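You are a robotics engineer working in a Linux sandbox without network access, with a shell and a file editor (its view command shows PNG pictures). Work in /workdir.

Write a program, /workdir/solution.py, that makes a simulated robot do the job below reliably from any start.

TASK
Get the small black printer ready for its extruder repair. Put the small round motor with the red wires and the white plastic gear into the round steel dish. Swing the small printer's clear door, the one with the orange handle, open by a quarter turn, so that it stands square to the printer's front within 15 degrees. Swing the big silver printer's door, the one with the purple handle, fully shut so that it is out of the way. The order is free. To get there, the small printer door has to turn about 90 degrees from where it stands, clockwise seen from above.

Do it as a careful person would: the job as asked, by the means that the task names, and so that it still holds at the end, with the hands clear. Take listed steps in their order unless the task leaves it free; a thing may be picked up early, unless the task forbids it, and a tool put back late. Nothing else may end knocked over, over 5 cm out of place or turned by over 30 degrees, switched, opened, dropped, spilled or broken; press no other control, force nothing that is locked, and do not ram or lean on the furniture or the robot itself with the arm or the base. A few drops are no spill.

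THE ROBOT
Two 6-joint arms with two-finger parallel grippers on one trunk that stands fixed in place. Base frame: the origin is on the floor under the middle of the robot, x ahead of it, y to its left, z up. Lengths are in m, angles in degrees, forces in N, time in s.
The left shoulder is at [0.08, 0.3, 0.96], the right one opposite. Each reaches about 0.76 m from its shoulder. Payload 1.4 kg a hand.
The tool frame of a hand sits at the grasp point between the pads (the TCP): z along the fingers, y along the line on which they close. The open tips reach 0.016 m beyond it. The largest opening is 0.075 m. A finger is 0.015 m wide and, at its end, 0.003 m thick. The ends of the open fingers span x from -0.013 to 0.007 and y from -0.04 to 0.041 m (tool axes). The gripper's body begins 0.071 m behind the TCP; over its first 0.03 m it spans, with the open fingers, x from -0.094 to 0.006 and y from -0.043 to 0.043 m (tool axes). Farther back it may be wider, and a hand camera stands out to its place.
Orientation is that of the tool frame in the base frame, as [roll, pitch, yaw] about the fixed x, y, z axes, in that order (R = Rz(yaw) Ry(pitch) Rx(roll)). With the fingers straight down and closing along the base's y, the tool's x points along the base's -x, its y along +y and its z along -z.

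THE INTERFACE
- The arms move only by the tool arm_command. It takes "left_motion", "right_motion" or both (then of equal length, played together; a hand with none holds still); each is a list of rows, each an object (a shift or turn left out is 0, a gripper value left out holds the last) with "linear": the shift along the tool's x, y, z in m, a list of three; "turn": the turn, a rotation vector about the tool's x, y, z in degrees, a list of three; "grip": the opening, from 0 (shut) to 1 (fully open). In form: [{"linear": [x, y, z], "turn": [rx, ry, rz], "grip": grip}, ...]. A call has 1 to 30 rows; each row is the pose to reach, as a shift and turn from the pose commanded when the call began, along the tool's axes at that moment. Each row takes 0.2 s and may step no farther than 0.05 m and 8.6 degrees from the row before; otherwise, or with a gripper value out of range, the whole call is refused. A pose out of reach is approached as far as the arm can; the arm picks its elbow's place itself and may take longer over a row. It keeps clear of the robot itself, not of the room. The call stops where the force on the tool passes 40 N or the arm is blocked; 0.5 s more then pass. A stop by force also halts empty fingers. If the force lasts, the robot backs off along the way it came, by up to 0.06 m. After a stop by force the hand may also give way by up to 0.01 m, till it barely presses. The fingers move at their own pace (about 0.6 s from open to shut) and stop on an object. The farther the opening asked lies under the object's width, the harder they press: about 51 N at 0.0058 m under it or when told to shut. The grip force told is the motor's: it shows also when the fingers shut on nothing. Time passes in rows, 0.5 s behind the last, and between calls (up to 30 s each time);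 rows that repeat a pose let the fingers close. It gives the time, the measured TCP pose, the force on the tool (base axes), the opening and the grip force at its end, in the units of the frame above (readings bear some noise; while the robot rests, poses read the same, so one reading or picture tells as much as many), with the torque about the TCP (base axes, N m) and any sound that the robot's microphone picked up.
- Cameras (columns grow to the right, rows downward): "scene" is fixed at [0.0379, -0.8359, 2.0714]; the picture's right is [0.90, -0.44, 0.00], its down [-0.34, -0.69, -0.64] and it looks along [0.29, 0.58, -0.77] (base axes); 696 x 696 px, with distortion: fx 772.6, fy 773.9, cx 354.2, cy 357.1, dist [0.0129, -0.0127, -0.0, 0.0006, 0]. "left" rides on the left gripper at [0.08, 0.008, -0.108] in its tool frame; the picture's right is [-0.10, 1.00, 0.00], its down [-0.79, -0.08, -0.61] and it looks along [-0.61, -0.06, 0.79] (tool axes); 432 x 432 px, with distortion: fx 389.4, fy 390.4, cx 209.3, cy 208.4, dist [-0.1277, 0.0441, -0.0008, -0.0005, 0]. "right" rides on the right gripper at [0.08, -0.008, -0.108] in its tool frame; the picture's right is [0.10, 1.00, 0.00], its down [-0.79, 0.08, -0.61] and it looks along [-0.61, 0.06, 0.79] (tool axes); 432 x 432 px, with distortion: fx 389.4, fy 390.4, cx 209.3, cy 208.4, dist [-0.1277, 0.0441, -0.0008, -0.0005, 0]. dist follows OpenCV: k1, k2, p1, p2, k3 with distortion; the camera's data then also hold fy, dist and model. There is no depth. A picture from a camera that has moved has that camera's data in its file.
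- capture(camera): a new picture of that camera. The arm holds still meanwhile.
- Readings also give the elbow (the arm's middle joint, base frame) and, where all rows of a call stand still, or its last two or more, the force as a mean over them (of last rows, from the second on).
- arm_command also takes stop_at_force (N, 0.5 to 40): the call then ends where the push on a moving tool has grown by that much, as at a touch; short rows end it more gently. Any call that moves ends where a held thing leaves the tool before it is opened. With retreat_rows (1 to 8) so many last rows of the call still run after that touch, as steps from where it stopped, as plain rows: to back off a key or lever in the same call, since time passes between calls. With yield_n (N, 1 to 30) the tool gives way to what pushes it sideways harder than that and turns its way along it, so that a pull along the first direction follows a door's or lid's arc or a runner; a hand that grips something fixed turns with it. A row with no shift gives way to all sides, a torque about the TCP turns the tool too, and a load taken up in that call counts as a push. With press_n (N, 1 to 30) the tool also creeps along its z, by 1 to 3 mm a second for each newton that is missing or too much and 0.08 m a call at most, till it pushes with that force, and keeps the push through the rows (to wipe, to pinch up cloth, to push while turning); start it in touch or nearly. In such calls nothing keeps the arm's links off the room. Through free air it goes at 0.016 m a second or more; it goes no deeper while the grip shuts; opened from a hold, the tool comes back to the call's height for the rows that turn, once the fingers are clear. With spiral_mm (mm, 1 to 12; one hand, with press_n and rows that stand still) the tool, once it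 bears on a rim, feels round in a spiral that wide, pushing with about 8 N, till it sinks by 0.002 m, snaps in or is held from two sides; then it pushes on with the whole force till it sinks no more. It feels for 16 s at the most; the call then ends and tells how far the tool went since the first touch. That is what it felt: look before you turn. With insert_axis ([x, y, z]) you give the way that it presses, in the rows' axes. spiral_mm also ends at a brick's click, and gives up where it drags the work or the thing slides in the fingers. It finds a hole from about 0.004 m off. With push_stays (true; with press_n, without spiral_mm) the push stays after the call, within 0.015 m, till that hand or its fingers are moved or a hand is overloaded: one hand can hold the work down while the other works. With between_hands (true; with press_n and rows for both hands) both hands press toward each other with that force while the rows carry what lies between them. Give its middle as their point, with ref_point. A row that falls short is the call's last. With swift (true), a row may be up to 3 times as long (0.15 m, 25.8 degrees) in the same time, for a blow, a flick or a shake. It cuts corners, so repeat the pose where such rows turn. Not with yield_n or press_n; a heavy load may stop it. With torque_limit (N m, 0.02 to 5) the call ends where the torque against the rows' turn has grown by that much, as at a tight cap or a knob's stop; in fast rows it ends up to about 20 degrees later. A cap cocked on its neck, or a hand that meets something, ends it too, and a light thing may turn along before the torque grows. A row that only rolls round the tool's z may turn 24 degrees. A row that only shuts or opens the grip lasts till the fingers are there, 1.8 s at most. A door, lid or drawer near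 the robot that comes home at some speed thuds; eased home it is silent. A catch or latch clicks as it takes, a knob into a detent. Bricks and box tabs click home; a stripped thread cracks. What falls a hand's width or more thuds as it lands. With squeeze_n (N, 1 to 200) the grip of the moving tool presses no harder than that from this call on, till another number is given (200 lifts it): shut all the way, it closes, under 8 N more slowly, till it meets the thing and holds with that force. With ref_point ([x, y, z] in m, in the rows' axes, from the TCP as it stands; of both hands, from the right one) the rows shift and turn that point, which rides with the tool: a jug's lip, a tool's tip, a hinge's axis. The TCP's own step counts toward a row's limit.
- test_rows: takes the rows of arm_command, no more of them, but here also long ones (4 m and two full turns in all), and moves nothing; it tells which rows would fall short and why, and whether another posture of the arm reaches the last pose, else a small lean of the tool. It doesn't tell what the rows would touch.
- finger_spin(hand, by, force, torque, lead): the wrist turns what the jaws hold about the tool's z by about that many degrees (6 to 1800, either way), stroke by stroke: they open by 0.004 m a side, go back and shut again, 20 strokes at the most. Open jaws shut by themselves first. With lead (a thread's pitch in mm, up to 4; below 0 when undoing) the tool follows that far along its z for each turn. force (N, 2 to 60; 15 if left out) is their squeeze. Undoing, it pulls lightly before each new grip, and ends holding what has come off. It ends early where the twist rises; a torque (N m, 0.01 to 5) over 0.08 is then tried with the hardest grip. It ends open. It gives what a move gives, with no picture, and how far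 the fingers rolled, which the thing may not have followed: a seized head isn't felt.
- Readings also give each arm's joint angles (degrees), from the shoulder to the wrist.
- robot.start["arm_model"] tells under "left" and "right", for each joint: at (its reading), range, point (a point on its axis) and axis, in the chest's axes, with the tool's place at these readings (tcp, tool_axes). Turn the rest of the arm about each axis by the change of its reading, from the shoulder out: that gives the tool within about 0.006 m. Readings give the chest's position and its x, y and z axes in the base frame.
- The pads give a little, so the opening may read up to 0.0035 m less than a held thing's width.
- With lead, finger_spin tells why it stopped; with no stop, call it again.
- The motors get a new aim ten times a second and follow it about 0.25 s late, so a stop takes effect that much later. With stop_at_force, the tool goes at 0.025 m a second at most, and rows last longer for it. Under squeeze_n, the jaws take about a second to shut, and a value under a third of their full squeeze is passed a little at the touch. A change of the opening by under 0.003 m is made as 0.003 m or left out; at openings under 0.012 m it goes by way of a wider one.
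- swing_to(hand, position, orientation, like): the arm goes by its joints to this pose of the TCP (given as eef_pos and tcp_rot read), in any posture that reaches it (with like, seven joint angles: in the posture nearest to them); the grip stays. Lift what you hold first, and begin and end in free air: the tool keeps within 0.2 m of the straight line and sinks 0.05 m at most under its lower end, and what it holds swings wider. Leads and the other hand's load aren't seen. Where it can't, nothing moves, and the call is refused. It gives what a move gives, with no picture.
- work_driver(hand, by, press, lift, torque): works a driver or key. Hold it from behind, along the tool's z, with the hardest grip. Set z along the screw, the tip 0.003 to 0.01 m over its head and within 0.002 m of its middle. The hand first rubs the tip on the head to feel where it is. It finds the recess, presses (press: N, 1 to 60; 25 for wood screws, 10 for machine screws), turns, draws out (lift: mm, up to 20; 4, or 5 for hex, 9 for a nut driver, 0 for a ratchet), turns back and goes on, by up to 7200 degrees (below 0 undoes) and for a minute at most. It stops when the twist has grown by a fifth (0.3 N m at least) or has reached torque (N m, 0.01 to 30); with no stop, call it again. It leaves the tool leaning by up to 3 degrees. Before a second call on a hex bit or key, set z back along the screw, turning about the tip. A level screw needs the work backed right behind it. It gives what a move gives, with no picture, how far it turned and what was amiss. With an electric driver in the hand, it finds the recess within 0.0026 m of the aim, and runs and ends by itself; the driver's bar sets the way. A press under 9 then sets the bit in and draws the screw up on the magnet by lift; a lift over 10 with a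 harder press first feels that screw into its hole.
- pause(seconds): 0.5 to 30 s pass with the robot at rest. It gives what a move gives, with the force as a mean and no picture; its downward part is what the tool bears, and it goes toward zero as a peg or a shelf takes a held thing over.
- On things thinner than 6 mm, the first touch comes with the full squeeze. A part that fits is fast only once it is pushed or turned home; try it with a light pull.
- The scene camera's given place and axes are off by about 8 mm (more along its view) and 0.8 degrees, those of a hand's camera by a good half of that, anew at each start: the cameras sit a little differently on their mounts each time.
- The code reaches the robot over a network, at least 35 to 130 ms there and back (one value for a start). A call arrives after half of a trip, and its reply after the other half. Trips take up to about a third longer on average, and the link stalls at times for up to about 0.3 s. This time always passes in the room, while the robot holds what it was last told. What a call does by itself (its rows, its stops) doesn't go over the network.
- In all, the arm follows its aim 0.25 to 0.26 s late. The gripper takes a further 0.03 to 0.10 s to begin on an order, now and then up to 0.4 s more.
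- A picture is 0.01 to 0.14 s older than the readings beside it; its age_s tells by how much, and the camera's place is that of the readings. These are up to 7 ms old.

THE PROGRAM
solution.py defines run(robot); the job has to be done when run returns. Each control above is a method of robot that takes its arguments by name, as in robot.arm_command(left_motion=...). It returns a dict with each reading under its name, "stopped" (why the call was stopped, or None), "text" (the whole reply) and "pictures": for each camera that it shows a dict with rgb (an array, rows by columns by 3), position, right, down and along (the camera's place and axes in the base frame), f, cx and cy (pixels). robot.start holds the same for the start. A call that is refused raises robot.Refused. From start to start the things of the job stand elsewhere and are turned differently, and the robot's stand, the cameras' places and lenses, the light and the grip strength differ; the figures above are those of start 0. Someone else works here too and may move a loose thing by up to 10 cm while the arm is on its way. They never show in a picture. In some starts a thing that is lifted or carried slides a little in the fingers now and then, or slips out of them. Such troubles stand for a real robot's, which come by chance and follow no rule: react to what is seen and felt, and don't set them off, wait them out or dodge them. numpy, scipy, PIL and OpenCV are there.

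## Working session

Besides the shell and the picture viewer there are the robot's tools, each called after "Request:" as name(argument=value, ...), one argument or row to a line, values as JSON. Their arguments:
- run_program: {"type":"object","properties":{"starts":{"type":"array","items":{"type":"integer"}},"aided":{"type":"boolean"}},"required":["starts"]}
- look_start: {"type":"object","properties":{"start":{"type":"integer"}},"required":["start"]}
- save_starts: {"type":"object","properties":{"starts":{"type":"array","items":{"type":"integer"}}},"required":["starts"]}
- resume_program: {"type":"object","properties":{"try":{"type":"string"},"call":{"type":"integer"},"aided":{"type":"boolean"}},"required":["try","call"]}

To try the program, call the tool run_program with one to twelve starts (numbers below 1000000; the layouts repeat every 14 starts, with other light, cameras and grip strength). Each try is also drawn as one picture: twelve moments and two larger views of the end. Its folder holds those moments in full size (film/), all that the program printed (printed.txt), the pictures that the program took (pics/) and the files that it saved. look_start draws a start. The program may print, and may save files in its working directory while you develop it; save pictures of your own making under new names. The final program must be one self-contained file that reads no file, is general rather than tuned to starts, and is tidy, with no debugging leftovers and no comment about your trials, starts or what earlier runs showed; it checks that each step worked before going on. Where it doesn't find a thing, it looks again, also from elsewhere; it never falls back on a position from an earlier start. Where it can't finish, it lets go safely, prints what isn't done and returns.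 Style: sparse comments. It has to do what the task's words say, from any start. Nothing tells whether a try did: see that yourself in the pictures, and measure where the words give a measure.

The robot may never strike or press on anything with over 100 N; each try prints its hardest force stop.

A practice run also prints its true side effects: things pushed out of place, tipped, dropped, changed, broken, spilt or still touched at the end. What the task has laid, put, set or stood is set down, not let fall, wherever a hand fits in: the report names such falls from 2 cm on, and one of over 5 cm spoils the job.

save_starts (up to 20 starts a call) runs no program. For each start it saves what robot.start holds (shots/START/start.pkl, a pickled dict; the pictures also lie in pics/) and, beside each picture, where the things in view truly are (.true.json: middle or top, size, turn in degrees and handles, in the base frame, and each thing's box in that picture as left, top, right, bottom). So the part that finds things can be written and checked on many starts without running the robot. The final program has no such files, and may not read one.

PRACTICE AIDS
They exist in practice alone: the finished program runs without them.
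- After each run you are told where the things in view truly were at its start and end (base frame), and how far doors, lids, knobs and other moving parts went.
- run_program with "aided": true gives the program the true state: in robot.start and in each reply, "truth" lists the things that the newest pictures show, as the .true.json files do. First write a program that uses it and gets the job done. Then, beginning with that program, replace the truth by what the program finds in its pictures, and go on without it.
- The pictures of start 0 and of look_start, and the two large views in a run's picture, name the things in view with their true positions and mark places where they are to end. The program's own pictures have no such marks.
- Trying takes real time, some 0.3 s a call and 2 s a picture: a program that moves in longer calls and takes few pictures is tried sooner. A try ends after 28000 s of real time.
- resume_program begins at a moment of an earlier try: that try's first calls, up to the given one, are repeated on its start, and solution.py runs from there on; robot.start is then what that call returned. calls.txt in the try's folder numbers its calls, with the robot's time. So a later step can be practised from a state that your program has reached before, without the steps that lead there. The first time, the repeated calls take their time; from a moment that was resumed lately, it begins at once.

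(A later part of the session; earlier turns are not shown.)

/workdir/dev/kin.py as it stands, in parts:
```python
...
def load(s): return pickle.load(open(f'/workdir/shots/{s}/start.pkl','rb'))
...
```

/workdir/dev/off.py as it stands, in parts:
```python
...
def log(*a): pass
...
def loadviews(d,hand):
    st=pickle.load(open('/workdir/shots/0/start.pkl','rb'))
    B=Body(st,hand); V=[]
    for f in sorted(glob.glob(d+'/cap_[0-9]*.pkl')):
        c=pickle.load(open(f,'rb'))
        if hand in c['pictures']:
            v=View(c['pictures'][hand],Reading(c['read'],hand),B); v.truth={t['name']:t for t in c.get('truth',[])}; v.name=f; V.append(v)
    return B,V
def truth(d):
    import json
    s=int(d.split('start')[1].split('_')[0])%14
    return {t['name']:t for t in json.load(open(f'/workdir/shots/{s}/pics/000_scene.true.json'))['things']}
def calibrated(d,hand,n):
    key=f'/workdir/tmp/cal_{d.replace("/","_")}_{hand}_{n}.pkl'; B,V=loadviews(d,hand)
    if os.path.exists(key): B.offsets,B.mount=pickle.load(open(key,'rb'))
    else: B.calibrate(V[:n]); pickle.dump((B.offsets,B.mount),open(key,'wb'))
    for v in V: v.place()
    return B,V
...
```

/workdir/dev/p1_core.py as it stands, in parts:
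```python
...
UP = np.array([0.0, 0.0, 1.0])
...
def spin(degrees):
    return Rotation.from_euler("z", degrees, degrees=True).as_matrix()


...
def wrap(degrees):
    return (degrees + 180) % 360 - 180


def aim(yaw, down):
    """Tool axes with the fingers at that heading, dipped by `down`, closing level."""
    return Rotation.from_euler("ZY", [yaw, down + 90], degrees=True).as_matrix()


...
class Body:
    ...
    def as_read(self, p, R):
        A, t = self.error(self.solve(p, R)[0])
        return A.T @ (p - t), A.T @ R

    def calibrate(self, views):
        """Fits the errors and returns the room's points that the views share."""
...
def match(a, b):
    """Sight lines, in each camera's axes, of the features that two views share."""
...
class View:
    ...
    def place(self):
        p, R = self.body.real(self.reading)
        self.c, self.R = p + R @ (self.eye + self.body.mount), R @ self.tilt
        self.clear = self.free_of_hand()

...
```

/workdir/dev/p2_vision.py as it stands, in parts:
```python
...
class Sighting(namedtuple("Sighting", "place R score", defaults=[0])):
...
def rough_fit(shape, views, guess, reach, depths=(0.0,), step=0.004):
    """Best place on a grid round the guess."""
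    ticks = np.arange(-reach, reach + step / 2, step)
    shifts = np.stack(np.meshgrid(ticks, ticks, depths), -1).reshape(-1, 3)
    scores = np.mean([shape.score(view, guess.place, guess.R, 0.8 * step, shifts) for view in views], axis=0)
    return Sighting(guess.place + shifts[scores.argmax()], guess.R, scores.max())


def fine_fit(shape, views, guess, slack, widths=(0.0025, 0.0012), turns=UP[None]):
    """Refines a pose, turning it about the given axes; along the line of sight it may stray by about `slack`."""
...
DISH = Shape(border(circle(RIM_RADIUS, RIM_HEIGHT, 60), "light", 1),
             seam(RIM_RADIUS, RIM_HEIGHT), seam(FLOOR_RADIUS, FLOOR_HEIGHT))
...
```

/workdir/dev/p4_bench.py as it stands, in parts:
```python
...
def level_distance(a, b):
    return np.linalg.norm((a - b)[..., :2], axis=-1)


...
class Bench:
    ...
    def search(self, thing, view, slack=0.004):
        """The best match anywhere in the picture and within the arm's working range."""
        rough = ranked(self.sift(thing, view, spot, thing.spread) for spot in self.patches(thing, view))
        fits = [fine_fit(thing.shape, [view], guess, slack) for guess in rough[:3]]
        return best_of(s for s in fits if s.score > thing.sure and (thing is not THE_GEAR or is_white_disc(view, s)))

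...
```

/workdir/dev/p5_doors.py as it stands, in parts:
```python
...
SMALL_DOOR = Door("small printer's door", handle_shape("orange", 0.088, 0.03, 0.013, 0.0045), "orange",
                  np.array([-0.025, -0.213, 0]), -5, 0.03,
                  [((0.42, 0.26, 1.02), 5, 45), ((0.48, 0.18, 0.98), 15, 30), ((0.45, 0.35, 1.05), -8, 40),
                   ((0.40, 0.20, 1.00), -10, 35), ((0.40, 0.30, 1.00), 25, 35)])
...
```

View /workdir/tmp/a.png

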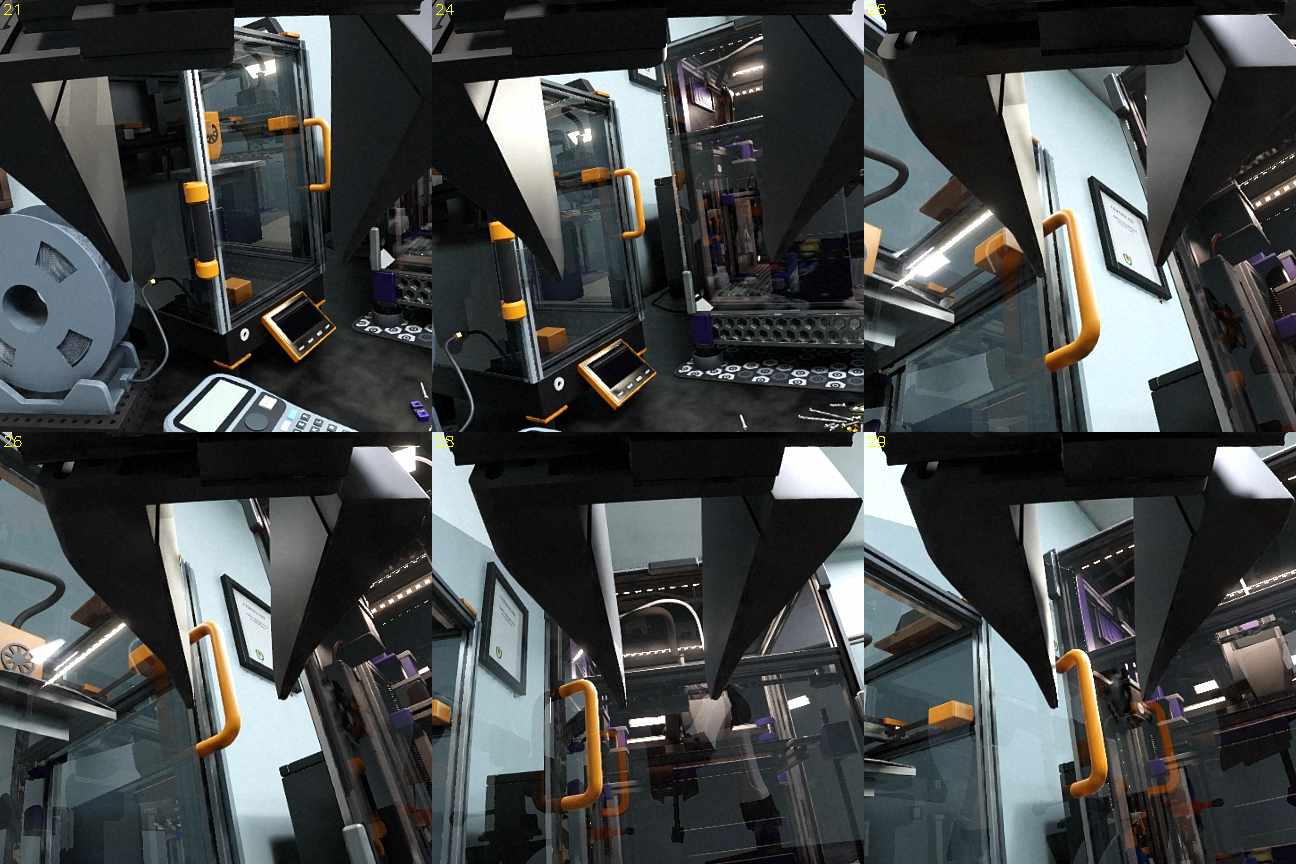

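```bash
cd /workdir && cat > tmp/c1.py <<'E'
exec(open('/workdir/dev/off.py').read())
R_=[d for d in sorted(glob.glob('runs/01[589]*'))]
for d in R_[int(sys.argv[1])::2]:
    B,V=loadviews(d,'left'); V=V[:40]
    pts=B.calibrate(V[:6]); o6,m6=B.offsets.copy(),B.mount.copy()
    h=pts[:,2]; h=h[(h>.5)&(h<.88)]; lev=h[np.argmax((np.abs(h[:,None]-h)<0.006).sum(1))]
    W=[v for v in V if v.reading.gap>0.073 or v.reading.p[2]>0.93]
    W=W[:9]+[v for v in W[9:] if v.reading.p[2]>0.93][:7]
    B.offsets=np.zeros(6); B.mount=np.zeros(3); [v.place() for v in V]
    B.calibrate(W)
    pickle.dump((B.offsets,B.mount),open(f'tmp/calall_{d[5:]}.pkl','wb'))
    print(d[5:],'n',len(h),'lev %.0f'%(lev*1000),o6[3:],m6*1000,'| all',len(W),B.offsets[3:],B.mount*1000,flush=True)
E
(python3 tmp/c1.py 0 > tmp/o0.txt & python3 tmp/c1.py 1 > tmp/o1.txt; wait); sort tmp/o0.txt tmp/o1.txt
```

```text
015_start29 n 124 lev 742 [ 0.3  0.7 -0.3] [-0.2 -0.8 -2. ] | all 12 [0.5 0.8 0.4] [-0.2 -0.8 -2. ]
015_start30 n 168 lev 743 [-1.5  0.6  0. ] [-4.6  1.9  8.2] | all 12 [ 0.2  1.4 -0.1] [-4.5  2.   8.1]
015_start33 n 128 lev 769 [-1.8  2.5 -1.1] [-8.5  0.   3.9] | all 14 [ 0.8  2.7 -1.3] [-8.5  0.1  4.1]
015_start35 n 97 lev 744 [ 0.  -1.4 -3.5] [-0.7 -0.8  1. ] | all 16 [ 1.  -1.1 -3.1] [-0.5 -0.8  1. ]
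015_start36 n 89 lev 750 [ 1.9 -0.9  0.7] [-0.1 -1.4 -2.9] | all 12 [ 3.2 -1.9 -0. ] [-0.  -1.4 -3. ]
015_start37 n 274 lev 753 [-1.8 -1.7  0.8] [-3.4 -2.8  5. ] | all 12 [-1.8 -1.2  1.9] [-3.3 -2.8  5. ]
015_start39 n 140 lev 748 [-3.7 -2.5 -2.3] [-3.7 -3.1  2.7] | all 13 [-2.2 -1.3 -2. ] [-3.6 -3.1  2.6]
015_start40 n 97 lev 746 [-0.9 -2.1 -1.7] [ 0.4  3.4 -0.2] | all 12 [-0.9 -1.8 -1.3] [ 0.6  3.4 -0.8]
018_start42 n 130 lev 744 [-0.8  1.7  0.1] [-5.3 -0.8 -0.9] | all 12 [ 0.3  0.8 -1.1] [-5.2 -0.8 -1.1]
018_start43 n 130 lev 748 [0.4 0.6 0.1] [-2.   1.7  1.7] | all 16 [0.4 0.8 0.8] [-1.9  1.8  1.5]
018_start44 n 137 lev 744 [-1.8  0.6 -0.5] [ 0.9 -2.   2.7] | all 12 [-0.1  1.2  0.2] [ 1.1 -2.   2.4]
018_start45 n 104 lev 753 [ 0.7  0.  -0.5] [ 1.   1.2 -4.6] | all 16 [2.8 0.4 0. ] [ 1.3  1.3 -4.7]
018_start46 n 109 lev 741 [2.2 0.2 1.9] [ 2.8 -4.5 -4.9] | all 12 [3.1 0.2 2.2] [ 2.9 -4.5 -5.1]
018_start47 n 137 lev 749 [-2.   1.5 -2.3] [-6.   0.8  4.8] | all 16 [ 0.2  1.9 -1.8] [-5.8  0.8  4.5]
018_start48 n 96 lev 747 [ 2.2 -1.9  2.1] [-6.1  3.2  6.4] | all 12 [ 2.5 -2.2  1.9] [-6.   3.2  6.3]
018_start49 n 103 lev 751 [ 0.3 -1.9 -3.3] [-6.7 -0.2 12.2] | all 16 [ 1.  -1.5 -2.9] [-6.6 -0.2 12.3]
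018_start50 n 69 lev 751 [ 1.8 -1.1  0.6] [10.  -0.4 -6.5] | all 13 [ 2.7 -1.3  1. ] [10.1 -0.4 -6.6]
018_start51 n 273 lev 749 [-2.2 -1.2  1.1] [-6.2 -4.8  1.3] | all 12 [-2.  -1.2  1.9] [-6.1 -4.8  1.1]
018_start52 n 131 lev 749 [-1.4 -0.8 -0.2] [-8.5  4.   7.7] | all 12 [-1.  -1.2 -0.5] [-8.4  4.   7.5]
018_start53 n 124 lev 746 [-3.8 -1.7 -2.2] [-9.6 -3.  11.6] | all 11 [-3.1 -1.7 -2. ] [-9.4 -3.1 11. ]
019_start54 n 114 lev 750 [-0.9 -2.3 -2.1] [-5.4 -2.7  6. ] | all 12 [-1.  -2.4 -2.2] [-5.3 -2.7  5.7]
019_start55 n 71 lev 751 [ 2.4 -0.5 -0. ] [ 0.5 -3.3 -5. ] | all 15 [ 2.  -1.1 -0.6] [ 0.7 -3.3 -5.1]
019_start56 n 117 lev 740 [ 0.5  1.9 -0.7] [-2.8 -1.8  5.6] | all 12 [-0.5  1.2 -0.5] [-2.7 -1.8  5.5]
019_start57 n 52 lev 752 [ 0.9 -0.1 -0.7] [-4.8 -4.1 10.8] | all 12 [ 2.2  0.6 -0.6] [-4.7 -4.1 10.7]
019_start58 n 132 lev 742 [-1.6  0.8 -0. ] [ 1.5  3.4 -3.5] | all 12 [-0.   1.3 -0.4] [ 1.6  3.4 -3.4]
019_start59 n 119 lev 744 [1.9 0.8 0.1] [-1.3  0.1  2.4] | all 15 [ 0.8  1.  -0.2] [-1.2  0.1  2.3]
019_start60 n 82 lev 746 [ 2.5 -0.2  2. ] [-7.1  2.5  7.2] | all 12 [ 1.5 -0.1  2.3] [-7.   2.5  7. ]
019_start61 n 96 lev 762 [-1.9  1.6 -2.9] [-5.4  1.6  5. ] | all 14 [ 1.4  2.4 -3.1] [-5.2  1.7  4.6]
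019_start62 n 73 lev 751 [ 3.  -2.4  1.3] [-6.3 -0.5  7.8] | all 12 [ 3.4 -2.4  1.6] [-6.2 -0.5  7.7]
019_start63 n 111 lev 781 [-2.5 -1.8 -1.4] [-6.1  3.4  5.9] | all 16 [ 2.   0.6 -1.6] [-6.   3.4  5.5]
019_start64 n 110 lev 753 [ 2.2 -1.2 -0.1] [-3.  -0.2  6.6] | all 12 [ 2.3 -1.4  0. ] [-2.9 -0.2  6.4]
019_start65 n 182 lev 751 [-1.6 -1.4  0.9] [-1.8 -0.4  9.7] | all 12 [-1.5 -0.8  2.2] [-1.6 -0.3  9.4]
```

```bash
cd /workdir && cat > tmp/c2.py <<'E'
exec(open('/workdir/dev/off.py').read()); import re,types
def closeviews(d):
    out=[];c=None;st=False
    for l in open(d+'/log.txt'):
        m=re.search(r'cap (\d+) left',l)
        if m: c=int(m[1])
        if l.startswith('handle <'): p=np.array(re.match(r'handle <(\S+) (\S+) (\S+)',l).groups(),float)/1000
        if l.startswith('missing'): return c,p
def judge(d,B,V):
    for v in V: v.place()
    c,p=closeviews(d); T=truth(d); v=V[c]
    s=fine_fit(SMALL_DOOR.shape,[v],rough_fit(SMALL_DOOR.shape,[v],Sighting(p,spin(-135)),0.016,np.arange(-.02,.021,.004)),0.04)
    t=np.array(T['small printer door']['centre'])+[0.041,-0.080,0.011]; sh=B.points[0]
    D=np.array(T['steel parts dish']['centre'])*[1,1,0]+[0,0,.75]
    ds=[fine_fit(DISH,[v],rough_fit(DISH,[v],Sighting(D,np.eye(3)),0.028,np.linspace(-.015,.015,5)),0.03) for v in V[:6]]
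    P=np.array([x.place for x in ds if x.score>0.4]); sp=np.sqrt(((P-P.mean(0))**2).sum(1).mean())
    return [s.score,1000*(level_distance(s.place,sh)-level_distance(t,sh)),1000*(s.place[2]-t[2]),wrap(s.yaw+135),sp*1000,1000*(level_distance(P.mean(0),sh)-level_distance(D,sh))]
if __name__=='__main__' and len(sys.argv)>1 and 'c2' in sys.argv[0]:
  for d in sorted(glob.glob('runs/01[589]*'))[int(sys.argv[1])::2]:
    B,V=calibrated(d,'left',6); a=judge(d,B,V)
    B.offsets,B.mount=pickle.load(open(f'tmp/calall_{d[5:]}.pkl','rb')); b=judge(d,B,V)
    f='s%.2f r%5.1f z%5.1f yaw%4.0f | dish sp %4.1f r%5.1f'
    print(d[14:],f%tuple(a),'  ||  ',f%tuple(b),flush=True)
E
(python3 tmp/c2.py 0 > tmp/o0.txt & python3 tmp/c2.py 1 > tmp/o1.txt; wait); sort tmp/o0.txt tmp/o1.txt
```

```text
29 s0.77 r -4.1 z -4.2 yaw   4 | dish sp  3.5 r -5.3   ||   s0.77 r -6.1 z -6.9 yaw   4 | dish sp  4.2 r -9.6
30 s0.78 r  6.7 z  1.5 yaw   4 | dish sp  2.3 r  5.5   ||   s0.78 r  7.6 z-10.2 yaw   4 | dish sp  6.3 r -7.2
33 s0.61 r -7.2 z  8.1 yaw   4 | dish sp  6.0 r 10.3   ||   s0.65 r  1.2 z -5.3 yaw   3 | dish sp  4.2 r -9.4
35 s0.66 r -7.5 z  1.0 yaw   5 | dish sp  2.5 r -3.6   ||   s0.66 r -3.8 z -8.2 yaw   5 | dish sp  3.4 r-12.2
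36 s0.75 r -9.3 z  2.2 yaw   4 | dish sp  4.2 r -9.3   ||   s0.76 r -9.0 z -1.6 yaw   2 | dish sp  3.6 r-18.4
37 s0.79 r  9.2 z -0.8 yaw   3 | dish sp  4.1 r  6.0   ||   s0.78 r  6.6 z-10.6 yaw   4 | dish sp  2.9 r -1.3
39 s0.68 r 16.4 z  0.4 yaw   3 | dish sp  3.8 r 13.9   ||   s0.68 r 19.3 z -8.7 yaw   4 | dish sp  5.9 r  3.1
40 s0.69 r  3.4 z  0.3 yaw   5 | dish sp  3.0 r  0.0   ||   s0.69 r  2.3 z -1.9 yaw   7 | dish sp  2.8 r -2.9
42 s0.75 r -0.9 z -3.6 yaw   4 | dish sp  4.0 r -0.4   ||   s0.75 r  1.6 z  1.6 yaw   1 | dish sp  3.5 r -3.4
43 s0.75 r -4.5 z -0.8 yaw   5 | dish sp  3.0 r -4.9   ||   s0.74 r -6.2 z -7.6 yaw   5 | dish sp  2.2 r-10.9
44 s0.75 r  4.8 z -1.4 yaw   4 | dish sp  2.9 r  5.2   ||   s0.74 r  7.0 z -9.4 yaw   6 | dish sp  5.2 r -3.5
45 s0.68 r-11.6 z  5.4 yaw   5 | dish sp  3.5 r -2.5   ||   s0.68 r -8.5 z -1.9 yaw   6 | dish sp  4.9 r-15.7
46 s0.72 r-13.2 z  1.9 yaw   4 | dish sp  4.0 r-11.9   ||   s0.71 r-13.6 z  4.0 yaw   4 | dish sp  3.4 r-15.3
47 s0.64 r -0.8 z  4.2 yaw   3 | dish sp  3.5 r  7.5   ||   s0.66 r  4.8 z -4.9 yaw   2 | dish sp  3.3 r -7.5
48 s0.78 r-14.4 z  5.0 yaw   4 | dish sp  4.3 r-12.7   ||   s0.78 r-15.8 z  4.1 yaw   4 | dish sp  3.4 r-16.1
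49 s0.69 r -8.0 z  1.1 yaw   3 | dish sp  5.1 r -1.3   ||   s0.69 r -6.8 z -5.4 yaw   4 | dish sp  3.5 r -7.5
50 s0.68 r -8.3 z  3.2 yaw   5 | dish sp  4.9 r -7.5   ||   s0.68 r -9.8 z -0.4 yaw   6 | dish sp  2.9 r-13.5
51 s0.75 r  8.4 z -1.7 yaw   4 | dish sp  4.5 r  5.6   ||   s0.74 r  6.4 z-13.6 yaw   5 | dish sp  4.5 r -1.3
52 s0.70 r  9.0 z -0.5 yaw   2 | dish sp  1.4 r  6.4   ||   s0.71 r 10.2 z -8.3 yaw   1 | dish sp  3.2 r -2.3
53 s0.67 r 15.1 z -4.5 yaw   3 | dish sp  3.1 r 13.1   ||   s0.67 r 16.1 z -8.9 yaw   4 | dish sp  2.9 r  7.4
54 s0.70 r  3.8 z  0.1 yaw   2 | dish sp  3.6 r  0.2   ||   s0.70 r  2.6 z -1.2 yaw   2 | dish sp  2.7 r -2.1
55 s0.58 r-11.2 z -3.1 yaw   3 | dish sp  3.2 r-13.6   ||   s0.59 r-11.1 z -3.7 yaw   2 | dish sp  2.9 r-11.2
56 s0.70 r  2.4 z -9.6 yaw   4 | dish sp  6.7 r -8.2   ||   s0.70 r  1.0 z-18.7 yaw   3 | dish sp  2.6 r-11.1
57 s0.73 r -3.3 z -1.2 yaw   3 | dish sp  3.1 r -8.5   ||   s0.73 r -3.5 z -7.5 yaw   2 | dish sp  6.0 r-20.4
58 s0.74 r  7.0 z  0.8 yaw   5 | dish sp  3.3 r  4.9   ||   s0.75 r  8.7 z -9.0 yaw   6 | dish sp  6.2 r -6.5
59 s0.63 r -9.4 z -3.8 yaw   6 | dish sp  2.0 r-10.8   ||   s0.63 r-12.0 z -6.8 yaw   4 | dish sp  2.3 r-10.7
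60 s0.75 r-14.8 z  3.7 yaw   4 | dish sp  3.9 r-10.9   ||   s0.74 r-15.1 z  4.8 yaw   4 | dish sp  7.3 r -4.9
61 s0.65 r -2.7 z  7.2 yaw   3 | dish sp  5.2 r  9.3   ||   s0.65 r  7.6 z -7.5 yaw   3 | dish sp  6.5 r-12.6
62 s0.76 r-12.9 z  0.6 yaw   5 | dish sp  4.4 r-15.5   ||   s0.76 r-13.6 z -0.6 yaw   5 | dish sp  5.2 r-18.4
63 s0.59 r-14.6 z 12.9 yaw  11 | dish sp  4.6 r 20.2   ||   s0.66 r -5.7 z-12.5 yaw   8 | dish sp  3.5 r-18.5
64 s0.71 r -9.4 z  3.3 yaw   2 | dish sp  5.4 r -9.3   ||   s0.71 r-10.1 z  1.2 yaw   2 | dish sp  4.6 r-12.8
65 s0.75 r 10.0 z -1.2 yaw   3 | dish sp  3.1 r  4.2   ||   s0.73 r  7.2 z-14.1 yaw   5 | dish sp  3.4 r -5.1
```

```bash
cd /workdir && python3 - <<'E'
s=open('tmp/c2.py').read()
s=s.replace("    return [s.score,","    s=s._replace(place=B.as_read(s.place,aim(-5,0))[0]); P=P+B.as_read(P.mean(0)+UP*.02,aim(-15,90))[0]-P.mean(0)-UP*.02\n    return [s.score,")
s=s.replace("-level_distance(D,sh))]","-level_distance(D,sh)),1000*(P[:,2].mean()-0.75)]").replace("r%5.1f'","r%5.1f z%5.1f'")
open('tmp/c2.py','w').write(s)
E
(python3 tmp/c2.py 0 > tmp/o0.txt & python3 tmp/c2.py 1 > tmp/o1.txt; wait); sort tmp/o0.txt tmp/o1.txt
```

```text
29 s0.77 r -3.8 z  3.8 yaw   4 | dish sp  3.5 r -0.8 z -0.1   ||   s0.77 r -4.5 z  2.4 yaw   4 | dish sp  4.2 r -1.2 z -1.7
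30 s0.78 r  5.3 z -6.4 yaw   4 | dish sp  2.3 r -1.8 z  4.8   ||   s0.78 r  7.3 z -9.2 yaw   4 | dish sp  6.3 r -6.8 z  2.6
33 s0.61 r -8.2 z -4.2 yaw   4 | dish sp  6.0 r -0.4 z  7.8   ||   s0.65 r  2.7 z -4.5 yaw   3 | dish sp  4.2 r -7.0 z  5.6
35 s0.66 r -7.4 z  5.0 yaw   5 | dish sp  2.5 r -0.2 z  3.4   ||   s0.66 r -3.3 z  4.9 yaw   5 | dish sp  3.4 r -3.0 z  1.6
36 s0.75 r -8.4 z 13.4 yaw   4 | dish sp  4.2 r -0.1 z  3.2   ||   s0.76 r -6.5 z 11.5 yaw   2 | dish sp  3.6 r -2.6 z  6.2
37 s0.79 r  6.7 z-10.0 yaw   3 | dish sp  4.1 r -3.0 z  3.4   ||   s0.78 r  6.6 z-11.8 yaw   4 | dish sp  2.9 r -3.3 z  1.7
39 s0.68 r 12.5 z-17.3 yaw   3 | dish sp  3.8 r -3.5 z  5.0   ||   s0.68 r 17.2 z-18.8 yaw   4 | dish sp  5.9 r -7.3 z -0.1
40 s0.69 r  2.4 z -5.4 yaw   5 | dish sp  3.0 r -5.7 z  4.5   ||   s0.69 r  2.0 z -6.1 yaw   7 | dish sp  2.8 r -6.1 z  3.3
42 s0.75 r -1.5 z -1.6 yaw   4 | dish sp  4.0 r -1.5 z  1.4   ||   s0.75 r  1.8 z -1.7 yaw   1 | dish sp  3.5 r -4.7 z  2.2
43 s0.75 r -4.2 z  4.1 yaw   5 | dish sp  3.0 r -2.0 z  1.1   ||   s0.74 r -5.0 z  3.0 yaw   5 | dish sp  2.2 r -3.1 z  0.4
44 s0.75 r  4.1 z -5.6 yaw   4 | dish sp  2.9 r  0.5 z  5.6   ||   s0.74 r  6.1 z -8.0 yaw   6 | dish sp  5.2 r -4.8 z  6.2
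45 s0.68 r-10.7 z 11.9 yaw   5 | dish sp  3.5 r  3.6 z  6.2   ||   s0.68 r -5.6 z  9.4 yaw   6 | dish sp  4.9 r -1.0 z  4.0
46 s0.72 r-11.9 z 15.2 yaw   4 | dish sp  4.0 r -1.2 z  2.7   ||   s0.71 r-11.5 z 13.7 yaw   4 | dish sp  3.4 r -3.5 z  3.0
47 s0.64 r -1.9 z -2.7 yaw   3 | dish sp  3.5 r  0.1 z  4.7   ||   s0.66 r  5.8 z -4.1 yaw   2 | dish sp  3.3 r -5.6 z  3.0
48 s0.78 r-12.1 z 17.7 yaw   4 | dish sp  4.3 r -0.0 z  2.5   ||   s0.78 r-12.5 z 16.7 yaw   4 | dish sp  3.4 r -0.6 z  2.9
49 s0.69 r -8.3 z  7.0 yaw   3 | dish sp  5.1 r  2.7 z  3.3   ||   s0.69 r -6.6 z  5.9 yaw   4 | dish sp  3.5 r -0.1 z  2.5
50 s0.68 r -7.5 z 14.0 yaw   5 | dish sp  4.9 r  0.9 z  2.7   ||   s0.68 r -7.8 z 11.5 yaw   6 | dish sp  2.9 r -0.6 z  3.3
51 s0.75 r  6.6 z -9.8 yaw   4 | dish sp  4.5 r -2.5 z  3.7   ||   s0.74 r  6.8 z-11.8 yaw   5 | dish sp  4.5 r -1.9 z  1.1
52 s0.70 r  7.3 z-11.7 yaw   2 | dish sp  1.4 r -3.7 z  3.1   ||   s0.71 r  9.3 z-11.8 yaw   1 | dish sp  3.2 r -5.8 z  2.6
53 s0.67 r 11.4 z-20.0 yaw   3 | dish sp  3.1 r -2.8 z  4.5   ||   s0.67 r 13.3 z-20.9 yaw   4 | dish sp  2.9 r -4.9 z  2.7
54 s0.70 r  3.1 z -1.5 yaw   2 | dish sp  3.6 r -3.2 z  1.0   ||   s0.70 r  2.5 z -1.8 yaw   2 | dish sp  2.7 r -3.7 z  1.2
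55 s0.58 r -9.9 z  8.6 yaw   3 | dish sp  3.2 r -3.2 z  2.8   ||   s0.59 r-10.5 z  9.6 yaw   2 | dish sp  2.9 r -1.5 z  3.5
56 s0.70 r  2.7 z -2.6 yaw   4 | dish sp  6.7 r -4.4 z -1.5   ||   s0.70 r  1.3 z -1.6 yaw   3 | dish sp  2.6 r -3.3 z -0.5
57 s0.73 r -2.5 z  6.1 yaw   3 | dish sp  3.1 r -2.8 z  2.9   ||   s0.73 r -1.0 z  3.8 yaw   2 | dish sp  6.0 r -7.8 z  2.0
58 s0.74 r  5.5 z -6.8 yaw   5 | dish sp  3.3 r -2.3 z  6.0   ||   s0.75 r  8.2 z -8.8 yaw   6 | dish sp  6.2 r -7.1 z  5.3
59 s0.63 r -7.8 z 10.5 yaw   6 | dish sp  2.0 r  0.5 z  2.8   ||   s0.63 r-10.4 z 12.2 yaw   4 | dish sp  2.3 r  2.7 z  1.1
60 s0.75 r-13.3 z 17.5 yaw   4 | dish sp  3.9 r  0.9 z  2.8   ||   s0.74 r-14.9 z 18.9 yaw   4 | dish sp  7.3 r  3.2 z  4.3
61 s0.65 r -3.6 z -3.3 yaw   3 | dish sp  5.2 r  0.4 z  7.6   ||   s0.65 r  9.5 z -3.8 yaw   3 | dish sp  6.5 r -7.9 z  4.0
62 s0.76 r-11.0 z 16.3 yaw   5 | dish sp  4.4 r -1.8 z  5.6   ||   s0.76 r-11.2 z 15.2 yaw   5 | dish sp  5.2 r -2.8 z  6.3
63 s0.59 r-17.7 z  5.5 yaw  11 | dish sp  4.6 r 10.3 z  8.5   ||   s0.66 r -3.9 z  3.8 yaw   8 | dish sp  3.5 r -5.6 z -1.0
64 s0.71 r -7.6 z 11.8 yaw   2 | dish sp  5.4 r  0.8 z  1.7   ||   s0.71 r -7.6 z 11.2 yaw   2 | dish sp  4.6 r  0.3 z  4.4
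65 s0.75 r  7.7 z -9.3 yaw   3 | dish sp  3.1 r -3.8 z  4.6   ||   s0.73 r  7.5 z-11.2 yaw   5 | dish sp  3.4 r -4.8 z  2.6
```

```bash
cd /workdir && wc -l dev/p*.py && cat dev/mk.sh
```

```text
  254 dev/p1_core.py
  185 dev/p2_vision.py
   96 dev/p3_arm.py
  463 dev/p4_bench.py
  166 dev/p5_doors.py
   27 dev/p6_run.py
 1191 total
#!/bin/sh
# mk.sh final | mk.sh debug | mk.sh <test file>
cd /workdir
case $1 in
final) cat dev/p[0-9]_*.py | grep -v '^ *log(' > solution.py;;
debug) cat dev/p[0-9]_*.py dev/debug.py > solution.py;;
*) cat dev/p[0-9]_*.py $1 dev/debug.py > solution.py;;
esac
python3 -m py_compile solution.py
```

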